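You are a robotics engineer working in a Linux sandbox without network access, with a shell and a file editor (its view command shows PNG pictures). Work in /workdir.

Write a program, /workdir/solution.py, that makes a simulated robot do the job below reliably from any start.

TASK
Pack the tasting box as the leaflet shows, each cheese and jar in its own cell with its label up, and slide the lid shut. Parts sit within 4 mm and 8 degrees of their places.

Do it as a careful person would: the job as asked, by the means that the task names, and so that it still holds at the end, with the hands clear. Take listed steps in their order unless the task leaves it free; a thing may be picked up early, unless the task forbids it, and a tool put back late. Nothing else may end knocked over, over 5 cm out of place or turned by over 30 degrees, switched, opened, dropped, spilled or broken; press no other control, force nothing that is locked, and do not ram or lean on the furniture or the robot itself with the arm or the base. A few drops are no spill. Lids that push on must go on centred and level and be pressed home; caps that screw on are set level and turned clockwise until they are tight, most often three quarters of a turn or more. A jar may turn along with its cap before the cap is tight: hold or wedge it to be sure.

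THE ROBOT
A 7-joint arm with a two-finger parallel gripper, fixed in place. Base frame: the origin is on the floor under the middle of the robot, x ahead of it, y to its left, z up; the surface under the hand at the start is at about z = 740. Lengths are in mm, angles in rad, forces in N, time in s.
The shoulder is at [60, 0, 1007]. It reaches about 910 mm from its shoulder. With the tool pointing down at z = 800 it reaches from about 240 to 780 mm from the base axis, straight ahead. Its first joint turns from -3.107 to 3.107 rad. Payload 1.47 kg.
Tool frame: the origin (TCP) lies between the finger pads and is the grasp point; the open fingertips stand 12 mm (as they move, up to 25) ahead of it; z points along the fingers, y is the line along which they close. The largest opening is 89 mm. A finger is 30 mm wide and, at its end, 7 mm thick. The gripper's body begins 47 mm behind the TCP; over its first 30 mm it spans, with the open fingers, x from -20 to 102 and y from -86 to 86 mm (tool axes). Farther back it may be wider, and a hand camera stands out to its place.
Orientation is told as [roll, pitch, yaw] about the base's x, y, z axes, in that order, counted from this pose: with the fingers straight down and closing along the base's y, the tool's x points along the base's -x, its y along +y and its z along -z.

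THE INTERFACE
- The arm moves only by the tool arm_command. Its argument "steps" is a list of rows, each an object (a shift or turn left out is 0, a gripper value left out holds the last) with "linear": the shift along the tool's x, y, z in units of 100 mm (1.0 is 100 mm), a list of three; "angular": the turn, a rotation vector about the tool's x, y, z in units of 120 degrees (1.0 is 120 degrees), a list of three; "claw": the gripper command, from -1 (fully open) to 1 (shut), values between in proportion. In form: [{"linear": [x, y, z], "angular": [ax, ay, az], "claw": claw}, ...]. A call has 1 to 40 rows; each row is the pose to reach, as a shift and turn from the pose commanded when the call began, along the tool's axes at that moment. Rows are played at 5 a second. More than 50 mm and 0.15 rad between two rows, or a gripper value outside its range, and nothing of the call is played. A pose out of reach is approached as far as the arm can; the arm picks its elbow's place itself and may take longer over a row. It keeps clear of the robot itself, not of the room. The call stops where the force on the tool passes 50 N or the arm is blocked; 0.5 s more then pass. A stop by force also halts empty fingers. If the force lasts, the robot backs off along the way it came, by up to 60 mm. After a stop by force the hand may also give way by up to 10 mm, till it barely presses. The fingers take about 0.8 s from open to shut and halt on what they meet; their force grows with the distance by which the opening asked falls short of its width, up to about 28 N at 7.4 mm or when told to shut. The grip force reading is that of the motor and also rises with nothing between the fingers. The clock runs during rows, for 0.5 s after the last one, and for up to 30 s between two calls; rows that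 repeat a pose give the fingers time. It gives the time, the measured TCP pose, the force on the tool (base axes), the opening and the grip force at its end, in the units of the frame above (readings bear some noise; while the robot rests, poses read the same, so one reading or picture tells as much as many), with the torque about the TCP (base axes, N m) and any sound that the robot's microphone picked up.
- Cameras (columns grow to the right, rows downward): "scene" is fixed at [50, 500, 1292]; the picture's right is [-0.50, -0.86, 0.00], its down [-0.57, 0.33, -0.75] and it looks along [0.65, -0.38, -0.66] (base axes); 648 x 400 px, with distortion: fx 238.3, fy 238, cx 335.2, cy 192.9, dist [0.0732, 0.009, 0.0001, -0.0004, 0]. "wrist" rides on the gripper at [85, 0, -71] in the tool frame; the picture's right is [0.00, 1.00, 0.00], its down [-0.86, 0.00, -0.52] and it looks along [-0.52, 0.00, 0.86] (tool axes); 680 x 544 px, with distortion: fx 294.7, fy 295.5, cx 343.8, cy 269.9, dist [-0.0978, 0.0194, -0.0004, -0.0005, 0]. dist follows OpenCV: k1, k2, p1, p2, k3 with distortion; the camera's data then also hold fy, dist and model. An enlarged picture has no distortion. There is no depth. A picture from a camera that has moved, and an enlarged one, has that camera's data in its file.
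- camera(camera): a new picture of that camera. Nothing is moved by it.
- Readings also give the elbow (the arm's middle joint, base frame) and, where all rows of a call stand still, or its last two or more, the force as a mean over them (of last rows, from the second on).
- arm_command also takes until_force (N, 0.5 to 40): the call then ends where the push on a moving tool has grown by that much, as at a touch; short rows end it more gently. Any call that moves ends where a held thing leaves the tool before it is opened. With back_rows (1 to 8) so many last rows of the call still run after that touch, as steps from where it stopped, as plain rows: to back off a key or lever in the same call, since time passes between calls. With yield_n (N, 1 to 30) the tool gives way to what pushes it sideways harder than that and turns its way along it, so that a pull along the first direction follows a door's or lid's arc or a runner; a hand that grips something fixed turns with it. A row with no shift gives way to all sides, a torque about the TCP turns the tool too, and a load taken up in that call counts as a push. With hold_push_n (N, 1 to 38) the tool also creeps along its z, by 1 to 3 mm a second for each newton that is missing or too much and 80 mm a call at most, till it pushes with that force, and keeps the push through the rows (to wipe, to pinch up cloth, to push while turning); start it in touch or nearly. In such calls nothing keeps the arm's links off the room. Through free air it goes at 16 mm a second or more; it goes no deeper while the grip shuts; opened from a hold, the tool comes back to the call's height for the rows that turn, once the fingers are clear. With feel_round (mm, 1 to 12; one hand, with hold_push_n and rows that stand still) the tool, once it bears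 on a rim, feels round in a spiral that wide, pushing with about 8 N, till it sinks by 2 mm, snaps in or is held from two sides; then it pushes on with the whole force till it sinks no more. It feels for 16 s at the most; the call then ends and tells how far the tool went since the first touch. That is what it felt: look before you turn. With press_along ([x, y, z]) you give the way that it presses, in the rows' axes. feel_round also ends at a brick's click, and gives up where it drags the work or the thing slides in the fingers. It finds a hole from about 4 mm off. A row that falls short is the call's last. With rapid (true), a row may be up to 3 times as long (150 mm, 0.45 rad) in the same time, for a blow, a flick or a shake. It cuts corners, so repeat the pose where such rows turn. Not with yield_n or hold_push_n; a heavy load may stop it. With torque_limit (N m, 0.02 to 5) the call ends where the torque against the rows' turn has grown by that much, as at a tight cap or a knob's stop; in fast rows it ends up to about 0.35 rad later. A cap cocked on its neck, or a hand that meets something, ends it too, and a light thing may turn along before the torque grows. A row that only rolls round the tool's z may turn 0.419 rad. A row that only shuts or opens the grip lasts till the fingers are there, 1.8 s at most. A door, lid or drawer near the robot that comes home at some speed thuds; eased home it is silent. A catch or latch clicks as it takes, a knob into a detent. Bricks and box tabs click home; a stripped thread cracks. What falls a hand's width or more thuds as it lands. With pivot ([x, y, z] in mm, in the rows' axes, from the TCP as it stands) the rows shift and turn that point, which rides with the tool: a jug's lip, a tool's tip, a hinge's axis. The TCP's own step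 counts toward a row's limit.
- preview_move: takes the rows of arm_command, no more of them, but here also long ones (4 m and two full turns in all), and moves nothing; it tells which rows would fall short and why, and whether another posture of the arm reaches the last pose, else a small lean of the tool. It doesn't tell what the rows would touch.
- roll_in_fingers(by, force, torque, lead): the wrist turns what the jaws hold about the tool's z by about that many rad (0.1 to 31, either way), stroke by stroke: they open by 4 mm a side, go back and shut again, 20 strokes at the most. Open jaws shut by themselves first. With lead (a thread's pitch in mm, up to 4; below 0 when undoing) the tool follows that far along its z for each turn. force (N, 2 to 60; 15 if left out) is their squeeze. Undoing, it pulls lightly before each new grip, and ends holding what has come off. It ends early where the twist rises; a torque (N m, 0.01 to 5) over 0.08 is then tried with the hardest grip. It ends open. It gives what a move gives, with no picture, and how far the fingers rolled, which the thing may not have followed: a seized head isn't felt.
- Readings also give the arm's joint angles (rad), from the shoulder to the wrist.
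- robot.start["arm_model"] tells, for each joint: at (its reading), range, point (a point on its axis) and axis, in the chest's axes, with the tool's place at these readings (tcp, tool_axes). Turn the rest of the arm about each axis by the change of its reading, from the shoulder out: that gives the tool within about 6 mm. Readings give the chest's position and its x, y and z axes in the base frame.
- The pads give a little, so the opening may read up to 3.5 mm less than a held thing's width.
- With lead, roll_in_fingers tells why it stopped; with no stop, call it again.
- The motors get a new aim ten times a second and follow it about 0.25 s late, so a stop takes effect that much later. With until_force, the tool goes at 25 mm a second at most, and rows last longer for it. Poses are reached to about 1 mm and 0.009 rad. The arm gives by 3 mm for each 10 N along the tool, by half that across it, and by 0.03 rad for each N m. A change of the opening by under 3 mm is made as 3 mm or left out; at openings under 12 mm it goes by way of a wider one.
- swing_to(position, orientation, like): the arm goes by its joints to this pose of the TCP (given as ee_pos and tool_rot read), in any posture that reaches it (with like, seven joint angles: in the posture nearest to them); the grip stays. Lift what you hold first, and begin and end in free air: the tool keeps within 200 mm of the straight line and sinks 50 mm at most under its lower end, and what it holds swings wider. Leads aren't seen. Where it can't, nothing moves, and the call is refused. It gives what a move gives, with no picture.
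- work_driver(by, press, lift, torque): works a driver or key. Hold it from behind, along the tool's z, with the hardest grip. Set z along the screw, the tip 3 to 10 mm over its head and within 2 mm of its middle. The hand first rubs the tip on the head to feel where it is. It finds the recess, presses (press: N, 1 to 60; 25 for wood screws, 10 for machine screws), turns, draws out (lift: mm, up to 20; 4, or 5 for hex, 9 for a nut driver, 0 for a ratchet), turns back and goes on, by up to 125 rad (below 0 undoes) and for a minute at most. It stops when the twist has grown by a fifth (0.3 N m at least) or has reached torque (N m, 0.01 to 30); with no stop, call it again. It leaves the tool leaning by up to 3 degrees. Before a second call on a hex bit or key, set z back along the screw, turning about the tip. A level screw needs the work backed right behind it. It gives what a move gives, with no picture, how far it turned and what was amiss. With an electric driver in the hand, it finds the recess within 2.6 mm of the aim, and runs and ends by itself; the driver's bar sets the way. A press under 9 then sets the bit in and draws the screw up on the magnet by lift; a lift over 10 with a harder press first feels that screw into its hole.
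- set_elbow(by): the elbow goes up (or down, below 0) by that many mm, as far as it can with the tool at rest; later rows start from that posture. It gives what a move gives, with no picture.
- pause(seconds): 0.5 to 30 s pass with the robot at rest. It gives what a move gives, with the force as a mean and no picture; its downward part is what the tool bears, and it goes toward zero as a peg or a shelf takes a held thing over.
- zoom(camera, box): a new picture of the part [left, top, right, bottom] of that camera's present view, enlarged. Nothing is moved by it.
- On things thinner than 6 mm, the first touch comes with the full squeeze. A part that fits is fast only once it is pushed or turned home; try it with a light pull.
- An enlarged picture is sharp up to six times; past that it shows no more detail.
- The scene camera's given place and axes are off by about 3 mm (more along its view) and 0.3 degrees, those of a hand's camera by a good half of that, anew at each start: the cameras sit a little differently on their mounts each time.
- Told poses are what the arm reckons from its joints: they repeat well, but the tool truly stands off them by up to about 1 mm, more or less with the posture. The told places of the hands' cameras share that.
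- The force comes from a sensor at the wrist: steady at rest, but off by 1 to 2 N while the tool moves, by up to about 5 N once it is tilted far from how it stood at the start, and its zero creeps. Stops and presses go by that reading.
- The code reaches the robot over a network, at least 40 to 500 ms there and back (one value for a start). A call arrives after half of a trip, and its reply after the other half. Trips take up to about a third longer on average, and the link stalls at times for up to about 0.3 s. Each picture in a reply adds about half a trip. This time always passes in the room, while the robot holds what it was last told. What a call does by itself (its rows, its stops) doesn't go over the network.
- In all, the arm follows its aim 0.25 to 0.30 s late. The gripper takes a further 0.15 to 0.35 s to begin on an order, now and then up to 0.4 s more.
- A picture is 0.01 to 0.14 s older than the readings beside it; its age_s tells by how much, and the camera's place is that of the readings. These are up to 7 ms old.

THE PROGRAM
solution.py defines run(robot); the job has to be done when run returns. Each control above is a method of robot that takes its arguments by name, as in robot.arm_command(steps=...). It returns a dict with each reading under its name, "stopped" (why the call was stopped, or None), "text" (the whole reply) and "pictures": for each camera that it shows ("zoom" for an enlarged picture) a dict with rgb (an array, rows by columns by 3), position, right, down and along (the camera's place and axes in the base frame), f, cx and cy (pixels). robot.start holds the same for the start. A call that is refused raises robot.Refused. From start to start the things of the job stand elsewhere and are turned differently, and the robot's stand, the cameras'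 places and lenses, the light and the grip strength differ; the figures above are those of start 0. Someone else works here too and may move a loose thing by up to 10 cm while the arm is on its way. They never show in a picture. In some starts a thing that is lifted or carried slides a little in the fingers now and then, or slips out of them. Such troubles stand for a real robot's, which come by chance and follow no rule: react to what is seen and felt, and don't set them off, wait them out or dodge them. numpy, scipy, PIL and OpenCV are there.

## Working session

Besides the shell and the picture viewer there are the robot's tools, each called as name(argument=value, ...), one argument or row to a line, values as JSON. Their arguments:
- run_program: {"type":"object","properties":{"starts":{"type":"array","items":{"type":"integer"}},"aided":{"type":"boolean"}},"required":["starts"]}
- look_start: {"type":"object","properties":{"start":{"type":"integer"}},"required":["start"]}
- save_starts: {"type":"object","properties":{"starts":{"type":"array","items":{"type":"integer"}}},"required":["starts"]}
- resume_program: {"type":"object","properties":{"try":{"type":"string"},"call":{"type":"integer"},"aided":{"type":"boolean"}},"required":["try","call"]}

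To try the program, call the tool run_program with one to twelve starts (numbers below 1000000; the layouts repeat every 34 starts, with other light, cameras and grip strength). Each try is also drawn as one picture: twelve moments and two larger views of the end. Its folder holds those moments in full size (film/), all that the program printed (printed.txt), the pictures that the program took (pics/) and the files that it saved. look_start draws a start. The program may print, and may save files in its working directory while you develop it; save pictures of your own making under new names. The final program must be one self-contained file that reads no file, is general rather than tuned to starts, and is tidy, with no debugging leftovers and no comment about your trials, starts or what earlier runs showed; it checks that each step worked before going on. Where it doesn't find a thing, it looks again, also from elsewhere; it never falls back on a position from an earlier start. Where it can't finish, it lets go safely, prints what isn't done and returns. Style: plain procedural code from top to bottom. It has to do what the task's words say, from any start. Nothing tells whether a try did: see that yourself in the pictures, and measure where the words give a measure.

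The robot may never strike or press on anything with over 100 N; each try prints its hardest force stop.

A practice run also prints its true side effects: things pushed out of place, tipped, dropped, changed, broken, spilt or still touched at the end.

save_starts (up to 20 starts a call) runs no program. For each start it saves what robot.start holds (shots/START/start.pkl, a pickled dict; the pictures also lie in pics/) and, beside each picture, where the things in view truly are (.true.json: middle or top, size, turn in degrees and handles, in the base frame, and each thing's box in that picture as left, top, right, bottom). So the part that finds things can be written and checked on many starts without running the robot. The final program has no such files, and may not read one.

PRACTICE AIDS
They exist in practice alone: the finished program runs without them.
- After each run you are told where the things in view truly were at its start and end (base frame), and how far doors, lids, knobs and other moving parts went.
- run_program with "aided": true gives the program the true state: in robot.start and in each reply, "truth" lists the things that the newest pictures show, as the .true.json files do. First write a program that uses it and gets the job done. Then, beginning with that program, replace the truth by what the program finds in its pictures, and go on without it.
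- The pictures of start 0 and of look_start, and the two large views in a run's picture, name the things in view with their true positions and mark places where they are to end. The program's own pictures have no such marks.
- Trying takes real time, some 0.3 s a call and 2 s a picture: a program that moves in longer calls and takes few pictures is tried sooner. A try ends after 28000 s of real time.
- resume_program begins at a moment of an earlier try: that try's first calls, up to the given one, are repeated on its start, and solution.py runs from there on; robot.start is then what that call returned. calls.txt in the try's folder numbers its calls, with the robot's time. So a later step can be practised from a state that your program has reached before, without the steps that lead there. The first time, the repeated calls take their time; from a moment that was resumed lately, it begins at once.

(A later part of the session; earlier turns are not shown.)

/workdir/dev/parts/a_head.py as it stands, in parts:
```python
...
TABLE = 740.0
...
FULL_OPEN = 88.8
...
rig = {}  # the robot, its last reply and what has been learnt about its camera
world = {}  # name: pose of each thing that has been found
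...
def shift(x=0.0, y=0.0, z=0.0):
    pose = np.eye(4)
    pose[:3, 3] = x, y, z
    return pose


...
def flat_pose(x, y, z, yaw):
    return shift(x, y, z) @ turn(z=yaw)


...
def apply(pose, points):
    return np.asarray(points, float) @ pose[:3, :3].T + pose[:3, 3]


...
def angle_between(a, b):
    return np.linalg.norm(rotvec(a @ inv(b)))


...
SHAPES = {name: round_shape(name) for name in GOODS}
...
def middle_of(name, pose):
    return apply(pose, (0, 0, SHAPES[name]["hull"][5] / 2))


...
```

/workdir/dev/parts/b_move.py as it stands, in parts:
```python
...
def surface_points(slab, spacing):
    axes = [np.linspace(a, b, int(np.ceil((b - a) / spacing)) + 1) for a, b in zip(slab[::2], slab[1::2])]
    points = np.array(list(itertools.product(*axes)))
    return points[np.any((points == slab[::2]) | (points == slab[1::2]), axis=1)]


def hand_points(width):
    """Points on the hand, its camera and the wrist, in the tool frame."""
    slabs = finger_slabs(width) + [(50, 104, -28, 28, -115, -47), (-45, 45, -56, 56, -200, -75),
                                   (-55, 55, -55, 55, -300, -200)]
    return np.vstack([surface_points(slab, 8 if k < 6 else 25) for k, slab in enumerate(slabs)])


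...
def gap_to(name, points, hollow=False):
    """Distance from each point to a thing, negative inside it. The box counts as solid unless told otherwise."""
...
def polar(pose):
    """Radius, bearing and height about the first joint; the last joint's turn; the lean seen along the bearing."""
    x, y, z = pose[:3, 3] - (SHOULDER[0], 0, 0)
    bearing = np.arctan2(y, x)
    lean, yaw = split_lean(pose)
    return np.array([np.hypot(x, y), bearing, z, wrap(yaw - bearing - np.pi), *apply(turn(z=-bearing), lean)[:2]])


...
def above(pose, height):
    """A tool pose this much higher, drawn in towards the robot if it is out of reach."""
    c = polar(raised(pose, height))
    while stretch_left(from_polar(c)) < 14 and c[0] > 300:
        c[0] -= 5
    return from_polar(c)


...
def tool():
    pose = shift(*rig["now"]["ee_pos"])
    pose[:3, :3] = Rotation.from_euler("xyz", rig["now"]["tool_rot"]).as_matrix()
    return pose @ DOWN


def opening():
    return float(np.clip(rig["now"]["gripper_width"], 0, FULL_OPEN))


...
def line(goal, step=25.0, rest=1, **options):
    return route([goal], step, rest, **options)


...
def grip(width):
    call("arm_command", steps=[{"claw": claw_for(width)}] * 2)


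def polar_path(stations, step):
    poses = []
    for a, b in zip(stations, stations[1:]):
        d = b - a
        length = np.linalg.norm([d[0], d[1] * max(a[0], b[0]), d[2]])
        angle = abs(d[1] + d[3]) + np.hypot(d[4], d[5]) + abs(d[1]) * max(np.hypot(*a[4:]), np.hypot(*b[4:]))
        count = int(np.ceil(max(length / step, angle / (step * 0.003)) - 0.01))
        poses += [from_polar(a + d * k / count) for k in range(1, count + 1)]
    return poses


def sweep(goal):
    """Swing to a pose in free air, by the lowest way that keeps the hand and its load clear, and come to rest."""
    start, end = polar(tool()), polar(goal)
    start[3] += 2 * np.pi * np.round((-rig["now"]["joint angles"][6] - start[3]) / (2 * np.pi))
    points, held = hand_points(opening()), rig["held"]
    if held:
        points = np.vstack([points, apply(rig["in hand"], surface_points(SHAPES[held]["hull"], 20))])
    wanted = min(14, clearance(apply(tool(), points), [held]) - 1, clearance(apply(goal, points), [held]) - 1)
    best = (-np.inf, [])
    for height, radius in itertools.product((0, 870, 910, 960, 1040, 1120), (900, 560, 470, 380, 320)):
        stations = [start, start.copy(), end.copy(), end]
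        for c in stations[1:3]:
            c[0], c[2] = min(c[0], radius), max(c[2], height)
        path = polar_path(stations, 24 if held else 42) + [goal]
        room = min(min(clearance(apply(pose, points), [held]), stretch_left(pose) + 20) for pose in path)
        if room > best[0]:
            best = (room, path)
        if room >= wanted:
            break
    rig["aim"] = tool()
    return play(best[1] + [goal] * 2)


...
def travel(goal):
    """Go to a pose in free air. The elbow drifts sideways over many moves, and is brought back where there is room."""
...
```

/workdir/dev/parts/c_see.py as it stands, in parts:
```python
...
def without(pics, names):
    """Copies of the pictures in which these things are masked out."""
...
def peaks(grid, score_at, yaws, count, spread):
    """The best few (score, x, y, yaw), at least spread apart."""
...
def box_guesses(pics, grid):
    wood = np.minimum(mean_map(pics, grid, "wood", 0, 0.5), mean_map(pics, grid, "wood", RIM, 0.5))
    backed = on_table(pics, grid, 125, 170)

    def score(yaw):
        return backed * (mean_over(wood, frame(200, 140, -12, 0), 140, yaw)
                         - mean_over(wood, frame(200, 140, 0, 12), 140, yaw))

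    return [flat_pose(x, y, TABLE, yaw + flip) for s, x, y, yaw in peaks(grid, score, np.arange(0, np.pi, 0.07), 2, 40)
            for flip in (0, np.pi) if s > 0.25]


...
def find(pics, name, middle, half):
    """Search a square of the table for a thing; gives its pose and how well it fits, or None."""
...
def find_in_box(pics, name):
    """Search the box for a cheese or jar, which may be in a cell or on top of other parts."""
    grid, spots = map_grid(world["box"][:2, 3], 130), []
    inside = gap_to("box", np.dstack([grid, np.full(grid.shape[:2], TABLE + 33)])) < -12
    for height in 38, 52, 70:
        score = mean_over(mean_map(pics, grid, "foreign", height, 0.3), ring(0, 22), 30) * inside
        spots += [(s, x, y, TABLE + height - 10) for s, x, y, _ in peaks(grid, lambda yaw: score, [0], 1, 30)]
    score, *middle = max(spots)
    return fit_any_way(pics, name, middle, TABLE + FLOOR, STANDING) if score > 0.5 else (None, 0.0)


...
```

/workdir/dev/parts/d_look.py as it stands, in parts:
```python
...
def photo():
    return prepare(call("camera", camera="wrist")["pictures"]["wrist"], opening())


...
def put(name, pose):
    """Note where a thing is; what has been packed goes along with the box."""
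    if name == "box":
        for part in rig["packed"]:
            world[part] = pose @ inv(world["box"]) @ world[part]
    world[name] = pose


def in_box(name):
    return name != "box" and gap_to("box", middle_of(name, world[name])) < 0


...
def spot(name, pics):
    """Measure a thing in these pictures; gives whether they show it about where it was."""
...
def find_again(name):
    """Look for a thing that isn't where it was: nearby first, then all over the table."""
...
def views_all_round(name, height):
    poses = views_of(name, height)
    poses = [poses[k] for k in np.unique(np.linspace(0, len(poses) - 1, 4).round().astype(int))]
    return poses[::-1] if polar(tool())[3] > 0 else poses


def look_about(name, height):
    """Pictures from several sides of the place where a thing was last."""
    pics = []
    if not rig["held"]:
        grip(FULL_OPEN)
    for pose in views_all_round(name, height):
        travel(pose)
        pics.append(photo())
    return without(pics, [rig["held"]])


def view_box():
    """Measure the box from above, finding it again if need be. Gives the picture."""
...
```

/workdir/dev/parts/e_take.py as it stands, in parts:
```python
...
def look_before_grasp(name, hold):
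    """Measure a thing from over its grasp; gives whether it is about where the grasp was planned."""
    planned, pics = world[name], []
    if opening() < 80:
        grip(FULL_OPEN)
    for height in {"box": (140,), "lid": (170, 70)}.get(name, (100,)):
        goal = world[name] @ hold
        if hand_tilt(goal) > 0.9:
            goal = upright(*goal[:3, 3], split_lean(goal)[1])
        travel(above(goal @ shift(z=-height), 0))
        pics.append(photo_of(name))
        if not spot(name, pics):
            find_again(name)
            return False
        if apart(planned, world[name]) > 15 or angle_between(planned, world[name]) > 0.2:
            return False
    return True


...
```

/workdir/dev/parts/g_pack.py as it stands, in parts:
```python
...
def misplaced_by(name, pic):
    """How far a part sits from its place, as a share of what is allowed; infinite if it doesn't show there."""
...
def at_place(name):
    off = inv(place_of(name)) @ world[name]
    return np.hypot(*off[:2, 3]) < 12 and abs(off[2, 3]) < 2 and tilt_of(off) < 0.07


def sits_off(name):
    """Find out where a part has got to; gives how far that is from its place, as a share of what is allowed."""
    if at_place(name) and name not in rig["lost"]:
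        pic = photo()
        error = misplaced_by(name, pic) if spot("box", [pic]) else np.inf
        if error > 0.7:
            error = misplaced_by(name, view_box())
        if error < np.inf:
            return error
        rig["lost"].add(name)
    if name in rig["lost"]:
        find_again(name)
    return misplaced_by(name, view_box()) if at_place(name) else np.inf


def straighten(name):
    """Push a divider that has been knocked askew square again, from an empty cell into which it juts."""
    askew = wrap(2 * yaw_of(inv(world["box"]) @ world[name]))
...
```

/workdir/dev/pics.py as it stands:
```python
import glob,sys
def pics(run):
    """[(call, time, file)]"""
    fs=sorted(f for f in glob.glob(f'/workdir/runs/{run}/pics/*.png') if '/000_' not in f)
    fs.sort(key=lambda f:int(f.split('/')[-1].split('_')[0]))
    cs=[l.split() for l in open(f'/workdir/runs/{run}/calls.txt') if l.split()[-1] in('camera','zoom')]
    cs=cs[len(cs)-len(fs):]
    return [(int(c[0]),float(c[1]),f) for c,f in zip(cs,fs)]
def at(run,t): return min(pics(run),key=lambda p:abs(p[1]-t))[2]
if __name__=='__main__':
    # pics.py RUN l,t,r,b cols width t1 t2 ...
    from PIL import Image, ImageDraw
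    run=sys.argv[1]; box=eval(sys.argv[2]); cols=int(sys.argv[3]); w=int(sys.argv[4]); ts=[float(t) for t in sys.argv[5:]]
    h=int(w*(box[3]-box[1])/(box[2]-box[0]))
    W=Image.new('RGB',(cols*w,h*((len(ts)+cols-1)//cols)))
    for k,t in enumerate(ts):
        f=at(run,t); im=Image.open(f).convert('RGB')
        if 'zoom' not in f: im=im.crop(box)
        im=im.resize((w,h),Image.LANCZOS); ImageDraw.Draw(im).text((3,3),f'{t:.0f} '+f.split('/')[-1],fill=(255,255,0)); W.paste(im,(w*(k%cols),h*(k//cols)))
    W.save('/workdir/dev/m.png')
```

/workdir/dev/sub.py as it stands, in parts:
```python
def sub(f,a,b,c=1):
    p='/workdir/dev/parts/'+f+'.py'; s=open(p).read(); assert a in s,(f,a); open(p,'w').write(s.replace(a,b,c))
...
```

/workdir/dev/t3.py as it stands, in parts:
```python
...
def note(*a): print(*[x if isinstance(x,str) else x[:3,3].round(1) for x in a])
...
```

```bash
cd /workdir && cat dev/parts/h_lid.py dev/parts/z_run.py; cat dev/build.py dev/note.py dev/leaf.py dev/x15.py dev/x17.py dev/x16.py dev/sub.py
```

```text
# ---------------------------------------------------------------- the lid

def runway_hold():
    """The upright grasp of the lid with which the hand has the most room to slide it in."""
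    return max(grasps("lid", [0]), key=lambda hold: runway_spare(world["box"], split_lean(hold)[1]))


def rim_pose(hold):
    """Where the lid can lie askew on the box's rim, set down with this grasp and taken up for sliding."""
    for yaw in 0.2, -0.2, 0.7, -0.7, 1.2, -1.2:
        pose = world["box"] @ flat_pose(-25, 0, RIM, yaw)
        hands = [raised(pose @ grasp, up) for grasp in (hold, runway_hold()) for up in (0, 40)]
        if spare(hands) > 0 and gap_to("leaflet", apply(pose, surface_points(SHAPES["lid"]["hull"], 20))).min() > 8:
            return pose
    return None


def lay_on_rim():
    """Lay the held lid on the box, where it lies level and can be gripped true."""
    for _ in range(5):
        pose = rim_pose(inv(rig["in hand"]))
        if pose is None:
            break
        before = world["box"]
        travel(tool_for(raised(pose, 30)))
        if not still_held():
            return
        if spot("box", [photo()]) and apart(before, world["box"]) < 8:
            pose = world["box"] @ inv(before) @ pose
            line(tool_for(raised(pose, 13)), 8, 0)
            line(tool_for(raised(pose, -3)), 2, until_force=3)
            note("laid", inv(pose) @ held_pose())
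            if still_held():
                let_go(pose)
            return
        find_again("box")
        if not still_held():
            return
    set_on_table()


def nose_at(x, y, z, attitude=(0, 0, 0)):
    """The tool pose that puts the middle of the lid's front edge here in the box."""
    return tool_for(world["box"] @ flat_pose(x, y, z, attitude[2]) @ turn(*attitude[:2]) @ shift(95.5))


def feel():
    """The push against the lid's nose, and the moment with which the nose is held down."""
    reply = call("pause", seconds=1.0)
    return np.array([np.dot(reply["wrist_force"], world["box"][:3, 0]), -np.dot(reply["wrist_torque"], world["box"][:3, 1])])


def handle_in_hand():
    """Where the camera sees the held lid's handle, in the tool frame."""
    pose, _ = fit([photo()], "lid", held_pose(), SLID, (12, 6, 3, 1.5))
    return apply(inv(tool()) @ pose, (HANDLE_X, 0, 10))


def line_up():
    """Carry the lid from the rim to the box's open end; gives whether it still sits in the fingers as it was gripped."""
    gripped = handle_in_hand()
    route([raised(rig["aim"], 16), nose_at(99.5, -7, RIM + 16, ASKEW)], 16, 2)
    if not still_held():
        return False
    settle(rig["aim"])
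    slid = handle_in_hand() - gripped
    note(f"nose slid {slid.round(1).tolist()}", inv(world["box"]) @ held_pose() @ shift(-95.5))
    if np.linalg.norm(slid) > 3:
        rig["in hand"] = shift(*slid) @ rig["in hand"]
    return np.linalg.norm(slid) <= 3


def start_lid():
    """Lead the lid's nose into the grooves; gives whether it is under their lips and hasn't just pushed the box away."""
    free, (roll, pitch, yaw) = feel(), ASKEW
    route([nose_at(99.5, -7, SILL + 3, ASKEW)], 4, 0)
    route([nose_at(99.5, -7, SILL - 2.5, ASKEW), nose_at(99.5, 0, SILL - 2.5, ASKEW)], 2, 0)
    route([nose_at(96, 0, SILL - 2.5, (0.6 * roll, pitch, yaw)), nose_at(88, 0, SILL - 2.2, (0, pitch, 0))], 1.2, 0)
    route([nose_at(76, 0, SILL - 0.5), nose_at(66, 0, SILL + 0.5)], 3)
    pushed = (feel() - free)[0]
    line(nose_at(66, 0, SILL + 8), 2.5)
    held_down = (feel() - free)[1]
    note(f"entry push {pushed:.2f} held down {held_down:.3f}")
    if not still_held() or pushed > PUSH or held_down < 0.03:
        return False
    route([nose_at(64, 0, SILL + 0.5), nose_at(40, 0, SILL + 0.5)], 4)
    pics = without([photo()], ["lid"])
    pose, quality = best_of(fit(pics, "box", world["box"] @ shift(-back), ON_TABLE) for back in (0, 10, 20))
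    note(f"entry box q {quality:.2f}", inv(world["box"]) @ pose)
    if not still_held() or quality < 0.4 or apart(pose, world["box"]) > 28:
        return False
    if apart(pose, world["box"]) > 3:
        put("box", pose)
        line(nose_at(40, 0, SILL + 0.5), 4)
    return True


def slide_home():
    """Push the lid home between loosened fingers, where it can't bind; stop if it starts to take the box along."""
    slack, start = 3, (inv(world["box"]) @ held_pose())[0, 3] - 95.5
    end = LID_HOME - 95.5 - slack - 2
    grip(grip_width("lid") + 2 * slack)
    free = feel()
    for x in np.linspace(start - slack, end + 8, 2 + int((start - end) / 45))[1:]:
        line(nose_at(x, 0, SILL + 0.5), 8)
        pushed = (feel() - free)[0]
        note(f"stroke {x:.0f} push {pushed:.2f}")
        if pushed > PUSH:
            rig["jams"] += 1
            break
    else:
        line(nose_at(end, 0, SILL + 0.5), 1.5, 2)
    let_go(world["box"] @ shift(max((inv(world["box"]) @ held_pose())[0, 3] + slack, LID_HOME), 0, SILL))


def slide_in():
    """Take the lid off the rim and slide it into its grooves, or lay it back if its nose doesn't enter."""
    laid = world["lid"]
    if not spot("box", [photo_of("lid")]):
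        view_box()
    if not take("lid", lambda: runway_hold() if on_rim() else None):
        return
    if apart(laid, world["lid"]) > 8:  # the box may have been moved along with it
        lift(40)
    elif line_up():
        if start_lid():
            slide_home()
        elif still_held():
            route([nose_at(64, 0, SILL + 0.5), nose_at(118, 0, SILL + 0.5), nose_at(118, 0, RIM + 30)], 6)
    if still_held():
        lay_on_rim()


def lid_gap():
    """How far the lid stands open; infinite if it doesn't show in the grooves."""
    travel(min(views_of("box", 270), key=lambda pose: angle_between(pose, tool())))
    wide = photo()
    pose, quality = slid([wide], "box")
    note(f"pushed along q {quality:.2f}", inv(world["box"]) @ pose)
    if quality > 0.4:
        put("box", pose)
    before, close = world["box"], view_box()
    pose, _ = lid_in_box([close, wide] if apart(before, world["box"]) < 3 else [close, photo()])
    if pose is None:
        rig["lost"].add("lid")
        return np.inf
    world["lid"] = pose
    return (inv(world["box"]) @ pose)[0, 3] - LID_HOME


def push_lid():
    """Straddle the handle of a lid that stands open in its grooves, and push it home."""
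    hold = runway_hold()
    goal = world["lid"] @ hold
    grip(32)
    travel(raised(goal, 60))
    pose, quality = fit([photo()], "handle", world["lid"], ON_TABLE)
    note(f"handle q {quality:.2f}", inv(world["lid"]) @ pose)
    if quality < 0.3 or apart(pose @ hold, goal) > 4:
        return
    settle(raised(goal, 22))
    if line(goal, 5, until_force=5) and apart(tool(), goal) > 3:
        back_off()
    else:
        rig.update({"held": "lid", "in hand": inv(hold)})
        slide_home()


def about_handle(angle):
    """The lid's turn about its handle; above 0 its nose rises."""
    return shift(HANDLE_X, 0, 10) @ turn(y=angle) @ shift(-HANDLE_X, 0, -10)


def handle_grasp():
    """A grasp of the handle; for more reach the hand may slant across it, which tips the lid up as the fingers shut."""
    ways = [shift(z=8 * slant) @ about_handle(slant) @ shift(y=aside) for slant in (0, 0.25) for aside in (0, 25, -25)]
    return first_found(best_grasp("lid", [way @ hold for hold in grasps("lid", np.arange(0, 0.65, 0.1))],
                                  suits=lambda hold: rim_pose(squared(hold)) is not None) for way in ways)


def squared(hold):
    return about_handle(np.arctan(hold[2, 1] / hold[0, 1])) @ hold


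def shut_lid():
    """Bring the lid on from wherever it is: from the table to the rim, from there into the grooves, and home."""
    for _ in range(16):
        if "lid" in rig["lost"]:
            find_again("lid")
        if in_grooves(world["lid"]):
            gap = lid_gap()
            if gap < 1.5:
                return
            if rig["jams"] > 3:
                break
            if gap < np.inf:
                push_lid()
        elif on_rim():
            slide_in()
        else:
            make_room(True)
            if not take("lid", handle_grasp):
                draw_aside("lid")
                continue
            rig["in hand"] = inv(squared(inv(rig["in hand"])))
            if lift(70):
                lay_on_rim()
    raise RuntimeError("the lid doesn't slide shut")


# ---------------------------------------------------------------- the job

def begin(robot):
    rig.clear()
    world.clear()
    rig.update(robot=robot, now=robot.start, lens=robot.start["pictures"]["wrist"], held=None, packed=[], lost=set(), blocked=[], jams=0)
    rig.update({"aim": tool(), "mount": inv(tool()) @ told_camera(rig["lens"]), "mount error": np.eye(4)})
    line(raised(tool(), max(TABLE + 410 - tool()[2, 3], 0)), 40, 0)


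def stand_clear():
    """Set down whatever is held and raise the hand."""
    if rig["held"] not in (None, "box"):
        try:
            set_on_table(held_pose())
        except RuntimeError:
            line(raised(tool(), -250), 5, until_force=3)
    if still_held():
        let_go(held_pose())
    line(above(tool(), max(TABLE + 260 - tool()[2, 3], 0)), 25)


def run(robot):
    begin(robot)
    amiss, shut = [], False
    try:
        missing = look_round(["box", "leaflet", "lid", *PLAN])
        if missing:
            raise RuntimeError("not to be seen: " + ", ".join(missing))
        calibrate()
        for name in PLAN:
            pack(name)
        amiss = put_right()
        shut_lid()
        shut = True
    except (RuntimeError, robot.Refused) as trouble:
        print(f"Stopped: {trouble}.")
    stand_clear()
    undone = [f"the {name} is not in its place" for name in PLAN if name in amiss or name not in rig["packed"]]
    undone += [] if shut else ["the lid is not shut"]
    print("Not done: " + "; ".join(undone) + "." if undone else "The box is packed and shut.")
import sys,glob
s=''.join(open(f).read() for f in sorted(glob.glob('/workdir/dev/parts/*.py')))
for f in sys.argv[1:]: s+='\n\n'+open(f).read()
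open('/workdir/solution.py','w').write(s); compile(s,'s','exec')
import pickle
def note(t='',pose=None):
    r=rig['now']; print(f"[{r['clock']:.0f}]",t,'' if pose is None else (pose[:3,3].round(1).tolist(),np.degrees(Rotation.from_matrix(pose[:3,:3]).as_euler('xyz')).round(2).tolist()),'|F',*r['wrist_force'],'T',*r['wrist_torque'],'w',r['gripper_width'],r['finger_force'],(r['stopped'] or '')[:60],[l for l in r['text'].split('\n') if 'sound' in l or 'hear' in l] or '')

_print=print
LOG=[]
def print(*a): LOG.append(' '.join(str(x) for x in a))
_run=run
def run(robot):
    try: _run(robot)
    except Exception:
        import traceback; LOG.append('CRASH '+traceback.format_exc()[-900:])
    open('log.txt','w').write('\n'.join(LOG)+'\n')
    _print(*[l.split('|F')[0][:900 if 'CRASH' in l else 110] for l in LOG if any(k in l for k in('LOST','FAILED','done','CRASH','Stopped','is packed'))],sep='\n')
_calibrate=calibrate
def calibrate():
    X,Z=np.meshgrid(np.arange(-210,210,1.0),np.arange(297,0,-1.0)); P=apply(world['leaflet'],np.dstack([X,0*X,Z]))
    pics=rig['survey']
    out=np.zeros(X.shape+(3,),np.float32)
    for p in sorted(pics,key=lambda p:sample(p['seen'],project(p,P)).mean()):
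        m=sample(p['seen'],project(p,P))>0; out[m]=sample(p['rgb'],project(p,P))[m]
    cv2.imwrite('leaf.png',out[...,::-1].clip(0,255).astype('uint8'))
    _calibrate()
_shut=shut_lid
def shut_lid():
    pic=view_box(); cv2.imwrite('packed.png',pic['rgb'][...,::-1].clip(0,255).astype('uint8'))
    e=[]
    for n in PLAN:
        o=inv(place_of(n))@world[n]; e.append(round(float(np.hypot(*o[:2,3]) if n in GOODS else np.degrees(wrap(2*yaw_of(o))/2)),1))
    print('done packing',e)
    _shut()
# resume in the lid phase (fingers open above the packed box)
def _run(robot):
    rig.update(robot=robot,now=robot.start,held=None, packed=[], lost=set(), blocked=[],jams=0); rig["lens"]=call("camera",camera="wrist")["pictures"]["wrist"]
    rig.update({"aim": tool(), "mount": inv(tool()) @ told_camera(rig["lens"]), "mount error": np.eye(4)})
    world['box']=flat_pose(*BOX); world['leaflet']=flat_pose(*LEAF)@SHEET; world['lid']=LID()
    SETUP()
    shut_lid(); print('done')
_sl=start_lid
def slide_home_(): pass
def _run(robot):
    rig.update(robot=robot,now=robot.start,held='lid', packed=[], lost=set(), blocked=[],jams=0); rig["lens"]=call("camera",camera="wrist")["pictures"]["wrist"]
    rig.update({"aim": tool(), "mount": inv(tool()) @ told_camera(rig["lens"]), "mount error": np.eye(4)})
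    hold=max(grasps('lid',[0]),key=lambda h:-abs(wrap(yaw_of(tool()@inv(h))-np.radians(-75))))
    rig['in hand']=inv(hold); world['lid']=held_pose(); world['leaflet']=flat_pose(680,80,740,np.radians(-93))@SHEET
    N=shift(99.4,-6.1,82.0); N[:3,:3]=Rotation.from_euler('xyz',[0.11,-0.17,4.87],degrees=True).as_matrix()
    B=held_pose()@shift(-95.5)@inv(N); world['box']=flat_pose(*B[:2,3],740,yaw_of(B))
    rig['aim']=tool(); settle(nose_at(99.5, -7, RIM + 16, ASKEW))
    # a lid that runs against the end of the box
    route([nose_at(112,0,RIM+16),nose_at(112,0,SILL-5),nose_at(40,0,SILL-5)],6)
    p,q=pushed_along(photo()); note(f'stuck q {q:.2f}',inv(world['box'])@p)
    route([nose_at(60,0,SILL-5),nose_at(60,0,RIM+30)],6)
    lay_on_rim(); shut_lid(); print('done')
# resume with the lid held and lined up; prints truth at each feel
def tp(t): 
    P=shift(*t['centre'])@turn(z=np.radians(t['yaw'])); return P
def truth(tag):
    r=rig['robot'].camera(camera='scene'); T={t['name']:t for t in r['truth']}
    b,l=T['open tasting box'],T['sliding box lid']
    B=tp(b)@shift(z=-33); L=tp(l)
    note(f"{tag} box {(inv(world['box'])@B)[:2,3].round(1).tolist()} {np.degrees(yaw_of(inv(world['box'])@B)):.2f} tilt {l['tilt']} lid mid",inv(B)@L)
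_feel=feel
def feel():
    f=_feel(); truth(f"feel {f.round(2)}"); return f
def _run(robot):
    rig.update(robot=robot,now=robot.start,held='lid', packed=[], lost=set(), blocked=[],jams=0); rig["lens"]=call("camera",camera="wrist")["pictures"]["wrist"]
    rig.update({"aim": tool(), "mount": inv(tool()) @ told_camera(rig["lens"]), "mount error": np.eye(4)})
    hold=max(grasps('lid',[0]),key=lambda h:-abs(wrap(yaw_of(tool()@inv(h))-np.radians(-75))))
    rig['in hand']=inv(hold)
    N=shift(99.4,-6.1,82.0); N[:3,:3]=Rotation.from_euler('xyz',[0.11,-0.17,4.87],degrees=True).as_matrix()
    B=held_pose()@shift(-95.5)@inv(N); world['box']=flat_pose(*B[:2,3],740,yaw_of(B)); note('box',B)
    rig['aim']=nose_at(99.5, -7, RIM + 16, ASKEW, DIP)
    note('aim',inv(rig['aim'])@tool())
    print(start_lid()); slide_home(); truth('end'); print('done')
def sub(f,a,b,c=1):
    p='/workdir/dev/parts/'+f+'.py'; s=open(p).read(); assert a in s,(f,a); open(p,'w').write(s.replace(a,b,c))
def redo(f,name,new):
    """replace a top-level function"""
    import re
    p='/workdir/dev/parts/'+f+'.py'; s=open(p).read()
    m=re.search(r'^def '+name+r'\(.*?(?=^\S|\Z)',s[:],re.S|re.M) 
    i=s.index('def '+name+'('); m=re.search(r'\n\n\n(?=\S)|\n\Z',s[i:]); j=i+m.start()
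    if new.strip(): s=s[:i]+new.strip('\n')+s[j:]
    else: s=s[:i].rstrip('\n')+s[j:]
    open(p,'w').write(s)
```

```bash
cd /workdir && python3 dev/build.py dev/note.py dev/leaf.py && python3 -m pyflakes solution.py | head; ls runs | tail -3
```

```text
049_start50
049_start52
049_start63
python3.13: No module named pyflakes
```

run_program(
  starts=[41,48,36,71,73,76],
)

```text
start 41: the program ran to its end; ended at 718 s after 378 calls; force stops 0; side effects: none; picture: runs/050_start41/film.png
truly, at the start (base frame, mm): open tasting box middle [634.0, 88.0, 773.0], turned -108.0 degrees; cross divider middle [525.0, 376.0, 761.0], turned -87.0 degrees; cross divider middle [528.0, 316.0, 761.0], turned -87.0 degrees; baby chilli cheese middle [441.0, 516.0, 760.0], turned 56.0 degrees; mini fig jam jar middle [480.0, 142.0, 762.0], turned 113.0 degrees; baby nettle cheese middle [411.0, 309.0, 760.0], turned -67.0 degrees; baby young cheese middle [679.0, 477.0, 760.0], turned 132.0 degrees; mini mustard jar middle [480.0, 645.0, 762.0], turned 98.0 degrees; baby old cheese middle [412.0, 18.0, 760.0], turned 134.0 degrees; sliding box lid middle [617.0, -170.0, 759.0], turned -178.0 degrees; lid rest middle [539.0, -199.0, 747.0], turned -83.0 degrees
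truly, at the end (base frame, mm): open tasting box middle [634.0, 88.0, 773.0], turned -108.0 degrees; sliding box lid middle [633.0, 85.0, 803.0], turned -108.0 degrees; leaflet middle [883.0, 148.0, 873.0], turned -89.0 degrees; divider block middle [527.0, 346.0, 748.0], turned -87.0 degrees; lid rest middle [539.0, -199.0, 747.0], turned -83.0 degrees
done packing [-0.2, 0.1, 0.4, 0.2, 0.5, 0.3, 1.0, 0.7]
The box is packed and shut.

start 48: the program ran to its end; ended at 898 s after 429 calls; force stops 0; side effects: none; picture: runs/050_start48/film.png
truly, at the start (base frame, mm): open tasting box middle [558.0, 108.0, 773.0], turned -89.0 degrees; cross divider middle [641.0, 357.0, 761.0], turned -84.0 degrees; cross divider middle [647.0, 298.0, 761.0], turned -84.0 degrees; baby chilli cheese middle [490.0, 298.0, 760.0], turned 177.0 degrees; mini fig jam jar middle [703.0, 178.0, 762.0], turned 75.0 degrees; baby nettle cheese middle [636.0, 450.0, 760.0], turned -145.0 degrees; baby young cheese middle [403.0, 87.0, 760.0], turned 146.0 degrees; mini mustard jar middle [425.0, 200.0, 762.0], turned 115.0 degrees; baby old cheese middle [395.0, 303.0, 760.0], turned -87.0 degrees; sliding box lid middle [582.0, -117.0, 749.0], turned 94.0 degrees; divider block middle [644.0, 327.0, 748.0], turned -84.0 degrees; lid rest middle [450.0, -190.0, 747.0], turned -90.0 degrees
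truly, at the end (base frame, mm): open tasting box middle [560.0, 111.0, 773.0], turned -88.0 degrees; sliding box lid middle [561.0, 108.0, 803.0], turned -88.0 degrees; divider block middle [644.0, 328.0, 748.0], turned -84.0 degrees; leaflet middle [904.0, 79.0, 873.0], turned -90.0 degrees; lid rest middle [450.0, -190.0, 747.0], turned -90.0 degrees
[345] LOST nettle cheese ([592.9, 50.0, 793.3], [0.05, 0.33, -66.19]) 
[398] LOST nettle cheese ([595.6, 61.4, 797.7], [-0.26, 0.11, -15.92]) 
[634] LOST mustard jar ([424.1, 200.3, 797.8], [0.16, 0.17, -0.12]) 
done packing [2.7, -0.0, 1.4, 0.6, 1.6, 0.5, 1.4, 0.3]
The box is packed and shut.

start 36: the program ran to its end; ended at 723 s after 400 calls; force stops 0; side effects: none; picture: runs/050_start36/film.png
truly, at the start (base frame, mm): open tasting box middle [661.0, 157.0, 773.0], turned 69.0 degrees; cross divider middle [635.0, 473.0, 761.0], turned -89.0 degrees; cross divider middle [636.0, 413.0, 761.0], turned -89.0 degrees; baby chilli cheese middle [459.0, 661.0, 760.0], turned -148.0 degrees; mini fig jam jar middle [492.0, 210.0, 762.0], turned 70.0 degrees; baby nettle cheese middle [661.0, 560.0, 760.0], turned 2.0 degrees; baby young cheese middle [512.0, 376.0, 760.0], turned -114.0 degrees; mini mustard jar middle [486.0, 541.0, 762.0], turned 0.0 degrees; baby old cheese middle [422.0, 303.0, 760.0], turned -31.0 degrees; sliding box lid middle [625.0, -217.0, 760.0], turned -130.0 degrees; divider block middle [636.0, 443.0, 748.0], turned -89.0 degrees
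truly, at the end (base frame, mm): open tasting box middle [598.0, 156.0, 773.0], turned 96.0 degrees; sliding box lid middle [597.0, 160.0, 803.0], turned 96.0 degrees; leaflet middle [909.0, 154.0, 873.0], turned -80.0 degrees; divider block middle [636.0, 443.0, 748.0], turned -89.0 degrees; lid rest middle [575.0, -138.0, 747.0], turned -67.0 degrees
[400] LOST young cheese ([584.3, 78.3, 821.1], [0.26, -0.33, 78.89]) 
done packing [2.0, -0.5, 0.8, 1.8, 1.3, 1.0, 0.7, 1.4]
The box is packed and shut.

start 71: the program ran to its end; ended at 488 s after 239 calls; force stops 0; side effects: none; picture: runs/050_start71/film.png
truly, at the start (base frame, mm): open tasting box middle [602.0, 134.0, 773.0], turned -97.0 degrees; cross divider middle [543.0, 492.0, 761.0], turned -112.0 degrees; cross divider middle [520.0, 437.0, 761.0], turned -112.0 degrees; baby chilli cheese middle [417.0, 468.0, 760.0], turned 97.0 degrees; mini fig jam jar middle [464.0, 251.0, 762.0], turned -144.0 degrees; baby nettle cheese middle [405.0, 567.0, 760.0], turned 86.0 degrees; baby young cheese middle [459.0, 333.0, 760.0], turned 138.0 degrees; mini mustard jar middle [542.0, 302.0, 762.0], turned 109.0 degrees; baby old cheese middle [435.0, 159.0, 760.0], turned -62.0 degrees; sliding box lid middle [421.0, -29.0, 761.0], turned 90.0 degrees; lid rest middle [360.0, -5.0, 747.0], turned -100.0 degrees
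truly, at the end (base frame, mm): open tasting box middle [589.0, 149.0, 773.0], turned -97.0 degrees; cross divider middle [593.0, 179.0, 760.0], turned -98.0 degrees; cross divider middle [585.0, 117.0, 760.0], turned -97.0 degrees; baby chilli cheese middle [630.0, 203.0, 765.0], turned 59.0 degrees; mini fig jam jar middle [622.0, 144.0, 767.0], turned 167.0 degrees; baby nettle cheese middle [614.0, 80.0, 765.0], turned -29.0 degrees; baby young cheese middle [565.0, 214.0, 765.0], turned 61.0 degrees; mini mustard jar middle [542.0, 302.0, 762.0], turned 109.0 degrees; baby old cheese middle [435.0, 159.0, 760.0], turned -62.0 degrees; sliding box lid middle [421.0, -29.0, 761.0], turned 90.0 degrees
[129] LOST second divider ([542.4, 491.3, 797.7], [-0.0, 0.17, 67.51]) 
[350] LOST young cheese ([580.5, 199.3, 753.2], [0.31, -0.3, -74.5]) 
Stopped: there is no way to grip the young cheese.
Not done: the young cheese is not in its place; the old cheese is not in its place; the mustard jar is not in

start 73: the program ran to its end; ended at 606 s after 336 calls; force stops 0; side effects: none; picture: runs/050_start73/film.png
truly, at the start (base frame, mm): open tasting box middle [462.0, 195.0, 773.0], turned 178.0 degrees; cross divider middle [560.0, 449.0, 761.0], turned -93.0 degrees; cross divider middle [557.0, 389.0, 761.0], turned -93.0 degrees; baby chilli cheese middle [577.0, 566.0, 760.0], turned 27.0 degrees; mini fig jam jar middle [296.0, 342.0, 762.0], turned 8.0 degrees; baby nettle cheese middle [406.0, 445.0, 760.0], turned -72.0 degrees; baby young cheese middle [386.0, 545.0, 760.0], turned 36.0 degrees; mini mustard jar middle [366.0, 670.0, 762.0], turned -174.0 degrees; baby old cheese middle [298.0, 226.0, 760.0], turned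 38.0 degrees; sliding box lid middle [388.0, -84.0, 761.0], turned -124.0 degrees
truly, at the end (base frame, mm): open tasting box middle [460.0, 197.0, 773.0], turned 178.0 degrees; sliding box lid middle [457.0, 197.0, 803.0], turned 178.0 degrees; divider block middle [559.0, 419.0, 748.0], turned -93.0 degrees; leaflet middle [772.0, 158.0, 873.0], turned -86.0 degrees; lid rest middle [323.0, -112.0, 747.0], turned -80.0 degrees
done packing [0.0, -0.0, 1.7, 1.2, 0.8, 0.4, 1.0, 1.5]
The box is packed and shut.

start 76: the program ran to its end; ended at 682 s after 369 calls; force stops 0; side effects: none; picture: runs/050_start76/film.png
truly, at the start (base frame, mm): open tasting box middle [552.0, 215.0, 773.0], turned -100.0 degrees; cross divider middle [568.0, 481.0, 761.0], turned -108.0 degrees; cross divider middle [550.0, 424.0, 761.0], turned -108.0 degrees; baby chilli cheese middle [407.0, 278.0, 760.0], turned -9.0 degrees; mini fig jam jar middle [361.0, 453.0, 762.0], turned -58.0 degrees; baby nettle cheese middle [389.0, 633.0, 760.0], turned 101.0 degrees; baby young cheese middle [610.0, 605.0, 760.0], turned -179.0 degrees; mini mustard jar middle [501.0, 587.0, 762.0], turned -125.0 degrees; baby old cheese middle [373.0, 92.0, 760.0], turned 124.0 degrees; sliding box lid middle [449.0, -216.0, 763.0], turned 66.0 degrees; divider block middle [559.0, 453.0, 748.0], turned -108.0 degrees
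truly, at the end (base frame, mm): open tasting box middle [555.0, 217.0, 773.0], turned -99.0 degrees; sliding box lid middle [554.0, 213.0, 803.0], turned -99.0 degrees; leaflet middle [844.0, 144.0, 873.0], turned -96.0 degrees; divider block middle [559.0, 453.0, 748.0], turned -108.0 degrees
done packing [-0.6, 0.3, 0.8, 0.7, 0.7, 0.6, 0.9, 1.1]
The box is packed and shut.
```

```bash
cd /workdir; grep -n "" runs/050_start71/log.txt | sed -n '/young/,$p' | cut -c1-190 | head -60
```

```text
30:[317] take young cheese [529.88, 0.7, 791.08, -0.31, 0.0, 0.0]  |F 0.4 0.3 -0.2 T -0.03 0.07 0.0 w 50.2 0.0  
31:[322] spot young cheese q 0.83 moved 3.7 ([458.0, 333.3, 740.0], [0.0, -0.0, 3.17]) |F 0.7 0.2 -0.4 T -0.02 0.13 0.01 w 88.8 0.1  
32:[350] stop stopped in row 15: the held thing left the tool; the commanded pose is now the measured one  |F 0.2 -0.1 0.3 T 0.03 0.05 0.01 w 44.9 1.0 stopped in row 15: the held thing left 
33:[350] goods down ([0.1, 0.9, 8.3], [0.31, -0.31, 22.75]) |F 0.2 -0.1 0.3 T 0.03 0.05 0.01 w 44.9 1.0 stopped in row 15: the held thing left the tool; the command 
34:[350] LOST young cheese ([580.5, 199.3, 753.2], [0.31, -0.3, -74.5]) |F 0.2 -0.1 0.3 T 0.03 0.05 0.01 w 44.9 1.0 stopped in row 15: the held thing left the tool; the command 
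35:[372] spot box q 0.14 moved 9.4 ([611.0, 138.9, 739.9], [-0.0, 0.01, -87.6]) |F 0.8 0.1 0.0 T -0.02 0.12 0.0 w 88.8 0.0  
36:[372] any way [566. 210. 768.] standing 0.90 leaning 0.93 lying 0.81  |F 0.8 0.1 0.0 T -0.02 0.12 0.0 w 88.8 0.0  
37:[372] nearby young cheese q 0.90 ([564.9, 214.2, 745.0], [-0.0, -0.0, 0.0]) |F 0.8 0.1 0.0 T -0.02 0.12 0.0 w 88.8 0.0  
38:[372] take young cheese [542.09, 0.39, 798.87, -2.35, 0.0, 0.0]  |F 0.8 0.1 0.0 T -0.02 0.12 0.0 w 88.8 0.0  
39:[387] take young cheese [544.58, 0.39, 798.87, -2.06, -0.0, -0.0]  |F 0.4 -0.1 -0.5 T 0.01 0.07 0.0 w 88.8 0.0  
40:[393] stop stopped in row 6: the force on the tool changed by as much as was asked; the commanded pose now lies on the row's line, as far along as the tool got  |F 0.2 0.1 0.5 T -0.02 0.1
41:[393] missed young cheese  |F 0.2 0.1 0.5 T -0.02 0.15 0.01 w 53.1 0.1 stopped in row 6: the force on the tool changed by as much a 
42:[396] take young cheese [556.48, 0.39, 798.87, -0.48, -0.0, -0.0]  |F 0.6 0.0 -0.4 T 0.01 0.11 0.0 w 52.8 0.0  
43:[408] stop stopped in row 6: the force on the tool changed by as much as was asked; the commanded pose now lies on the row's line, as far along as the tool got  |F 0.7 0.1 0.0 T -0.03 0.1
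44:[408] missed young cheese  |F 0.7 0.1 0.0 T -0.03 0.13 -0.01 w 52.8 0.0 stopped in row 6: the force on the tool changed by as much a 
45:[410] take young cheese [541.62, 0.38, 798.87, 1.06, -0.0, -0.0]  |F 0.1 0.1 -0.1 T 0.01 0.02 0.0 w 52.8 0.0  
46:[425] stop stopped in row 6: the force on the tool changed by as much as was asked; the commanded pose now lies on the row's line, as far along as the tool got  |F -0.3 0.3 0.7 T -0.05 0.
47:[425] missed young cheese  |F -0.3 0.3 0.7 T -0.05 0.1 0.0 w 53.1 0.1 stopped in row 6: the force on the tool changed by as much a 
48:[427] take young cheese [560.13, 0.39, 798.88, -0.49, -0.0, -0.0]  |F 0.7 0.5 -0.4 T -0.05 0.12 0.0 w 52.8 0.0  
49:[441] stop stopped in row 6: the force on the tool changed by as much as was asked; the commanded pose now lies on the row's line, as far along as the tool got  |F 0.8 -0.6 1.0 T 0.03 0.0
50:[441] missed young cheese  |F 0.8 -0.6 1.0 T 0.03 0.03 -0.03 w 52.8 0.1 stopped in row 6: the force on the tool changed by as much a 
51:[443] take young cheese [540.18, 0.38, 798.88, 1.06, -0.0, -0.0]  |F 0.5 0.1 -0.6 T 0.0 0.09 0.0 w 52.8 0.0  
52:[454] stop stopped in row 6: the force on the tool changed by as much as was asked; the commanded pose now lies on the row's line, as far along as the tool got  |F 0.0 -0.1 0.8 T 0.02 0.1
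53:[454] missed young cheese  |F 0.0 -0.1 0.8 T 0.02 0.1 0.01 w 53.1 0.3 stopped in row 6: the force on the tool changed by as much a 
54:[456] take young cheese [562.64, 0.39, 798.88, -0.49, -0.0, -0.0]  |F 0.8 -0.2 -0.1 T 0.04 0.14 -0.01 w 52.8 0.1  
55:[467] stop stopped in row 6: the force on the tool changed by as much as was asked; the commanded pose now lies on the row's line, as far along as the tool got  |F -0.5 0.1 1.9 T -0.02 0.
56:[467] missed young cheese  |F -0.5 0.1 1.9 T -0.02 0.11 0.03 w 52.8 0.1 stopped in row 6: the force on the tool changed by as much a 
57:Stopped: there is no way to grip the young cheese.
58:Not done: the young cheese is not in its place; the old cheese is not in its place; the mustard jar is not in its place; the lid is not shut.
```

```bash
cd /workdir && grep -nE "" runs/050_start71/calls.txt | awk -F: '{print $2 $3}' | awk '$0 ~ /./' | sed -n 168,190p | cut -c1-170; python3 dev/pics.py 050_start71 0,0,680,544 3 500 343 358 363
```

```text
168 344.3 s arm_command
169 345.4 s arm_command
170 346.6 s arm_command
171 350.2 s arm_command
172 351.9 s arm_command
173 355.3 s arm_command
174 357.1 s swing_to
175 357.3 s camera
176 361.4 s arm_command
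177 361.6 s camera
178 365.7 s arm_command
179 365.9 s camera
180 370.1 s arm_command
181 371.6 s swing_to
182 371.8 s camera
183 380.3 s arm_command
184 385.2 s arm_command
185 386.8 s swing_to
186 386.9 s zoom
187 389.1 s arm_command
188 389.3 s zoom
189 391.4 s arm_command
190 393.3 s arm_command
```

View /workdir/dev/m.png

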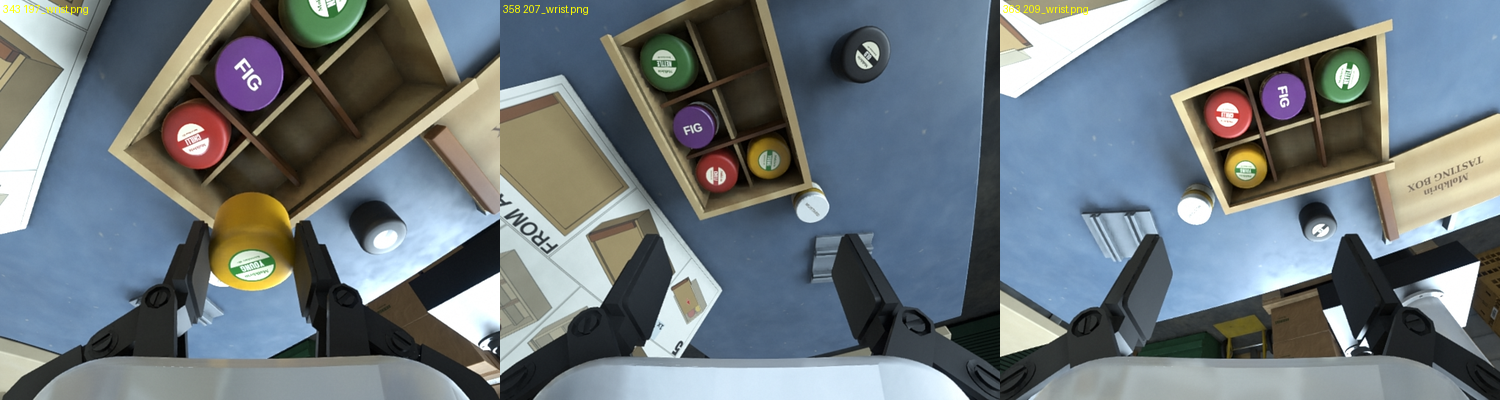

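```bash
cd /workdir && cat > dev/e.py <<'EOF'
exec(open('/workdir/dev/sub.py').read())
sub('b_move','''    start, end = polar(tool()), polar(goal)
    start[3] += 2 * np.pi * np.round((-rig["now"]["joint angles"][6] - start[3]) / (2 * np.pi))
    points, held = hand_points(opening()), rig["held"]
    if held:
        points = np.vstack([points, apply(rig["in hand"], surface_points(SHAPES[held]["hull"], 20))])
''','''    points, held = hand_points(opening()), rig["held"]
    if held:
        points = np.vstack([points, apply(rig["in hand"], surface_points(SHAPES[held]["hull"], 20))])
    if "box" in world and gap_to("box", apply(tool(), points)).min() < -1:
        line(above(tool(), 50), 12)
    start, end = polar(tool()), polar(goal)
    start[3] += 2 * np.pi * np.round((-rig["now"]["joint angles"][6] - start[3]) / (2 * np.pi))
''')
sub('d_look','''    pics = []
    if not rig["held"]:
        grip(FULL_OPEN)
    for pose in views_all_round(name, height):
        travel(pose)
        pics.append(photo())
''','''    pics = []
    for pose in views_all_round(name, height):
        travel(pose)
        open_wide()
        pics.append(photo())
''')
sub('b_move','''def polar_path(''','''def open_wide():
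    if not rig["held"] and opening() < 80:
        grip(FULL_OPEN)


def polar_path(''')
sub('e_take','''    if opening() < 80:
        grip(FULL_OPEN)
    for height in''','''    for height in''')
sub('e_take','''        travel(above(goal @ shift(z=-height), 0))
''','''        travel(above(goal @ shift(z=-height), 0))
        open_wide()
''')
sub('d_look','''    if name == "box":
        return find(without(pics, others - set(rig["packed"])), name, middle, 300)
    if gap_to("box", middle_of(name, world[name])) < 100:
        spot("box", pics if name == "lid" else without(pics, ["lid"]))
''','''    if name == "box":
        return find(without(pics, others - set(rig["packed"])), name, middle, 300)
    clear = pics if name == "lid" else without(pics, ["lid"])
    if gap_to("box", middle_of(name, world[name])) < 100 and not spot("box", clear):
        pose, quality = find(clear, "box", world["box"][:2, 3], 240)
        note(f"box nearby q {quality:.2f}", pose)
        if quality > 0.45:
            put("box", pose)
''')
sub('c_see','''    return [flat_pose(x, y, TABLE, yaw + flip) for s, x, y, yaw in peaks(grid, score, np.arange(0, np.pi, 0.07), 2, 40)
            for flip in (0, np.pi) if s > 0.25]
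''','''    guesses = [flat_pose(x, y, TABLE, yaw + flip) for s, x, y, yaw in peaks(grid, score, np.arange(0, np.pi, 0.07), 2, 40)
               for flip in (0, np.pi) if s > 0.25]
    return [guess for guess in guesses if "box" not in world or angle_between(guess, world["box"]) < 2.4]
''')
sub('g_pack','''    if name in rig["lost"]:
        find_again(name)
    return misplaced_by(name, view_box()) if at_place(name) else np.inf
''','''    if name in rig["lost"]:
        find_again(name)
    if not in_box(name):
        return np.inf
    pic = view_box()
    return misplaced_by(name, pic) if at_place(name) else np.inf
''')
EOF
python3 dev/e.py && grep -n "def sweep" -A26 dev/parts/b_move.py | head -40
```

```text
184:def sweep(goal):
185-    """Swing to a pose in free air, by the lowest way that keeps the hand and its load clear, and come to rest."""
186-    points, held = hand_points(opening()), rig["held"]
187-    if held:
188-        points = np.vstack([points, apply(rig["in hand"], surface_points(SHAPES[held]["hull"], 20))])
189-    if "box" in world and gap_to("box", apply(tool(), points)).min() < -1:
190-        line(above(tool(), 50), 12)
191-    start, end = polar(tool()), polar(goal)
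192-    start[3] += 2 * np.pi * np.round((-rig["now"]["joint angles"][6] - start[3]) / (2 * np.pi))
193-    wanted = min(14, clearance(apply(tool(), points), [held]) - 1, clearance(apply(goal, points), [held]) - 1)
194-    best = (-np.inf, [])
195-    for height, radius in itertools.product((0, 870, 910, 960, 1040, 1120), (900, 560, 470, 380, 320)):
196-        stations = [start, start.copy(), end.copy(), end]
197-        for c in stations[1:3]:
198-            c[0], c[2] = min(c[0], radius), max(c[2], height)
199-        path = polar_path(stations, 24 if held else 42) + [goal]
200-        room = min(min(clearance(apply(pose, points), [held]), stretch_left(pose) + 20) for pose in path)
201-        if room > best[0]:
202-            best = (room, path)
203-        if room >= wanted:
204-            break
205-    rig["aim"] = tool()
206-    return play(best[1] + [goal] * 2)
207-
208-
209-def elbow_drift():
210-    return abs(rig["now"]["joint angles"][2])
```

```bash
cd /workdir && python3 dev/build.py dev/note.py dev/leaf.py
```

```text
(no output)
```

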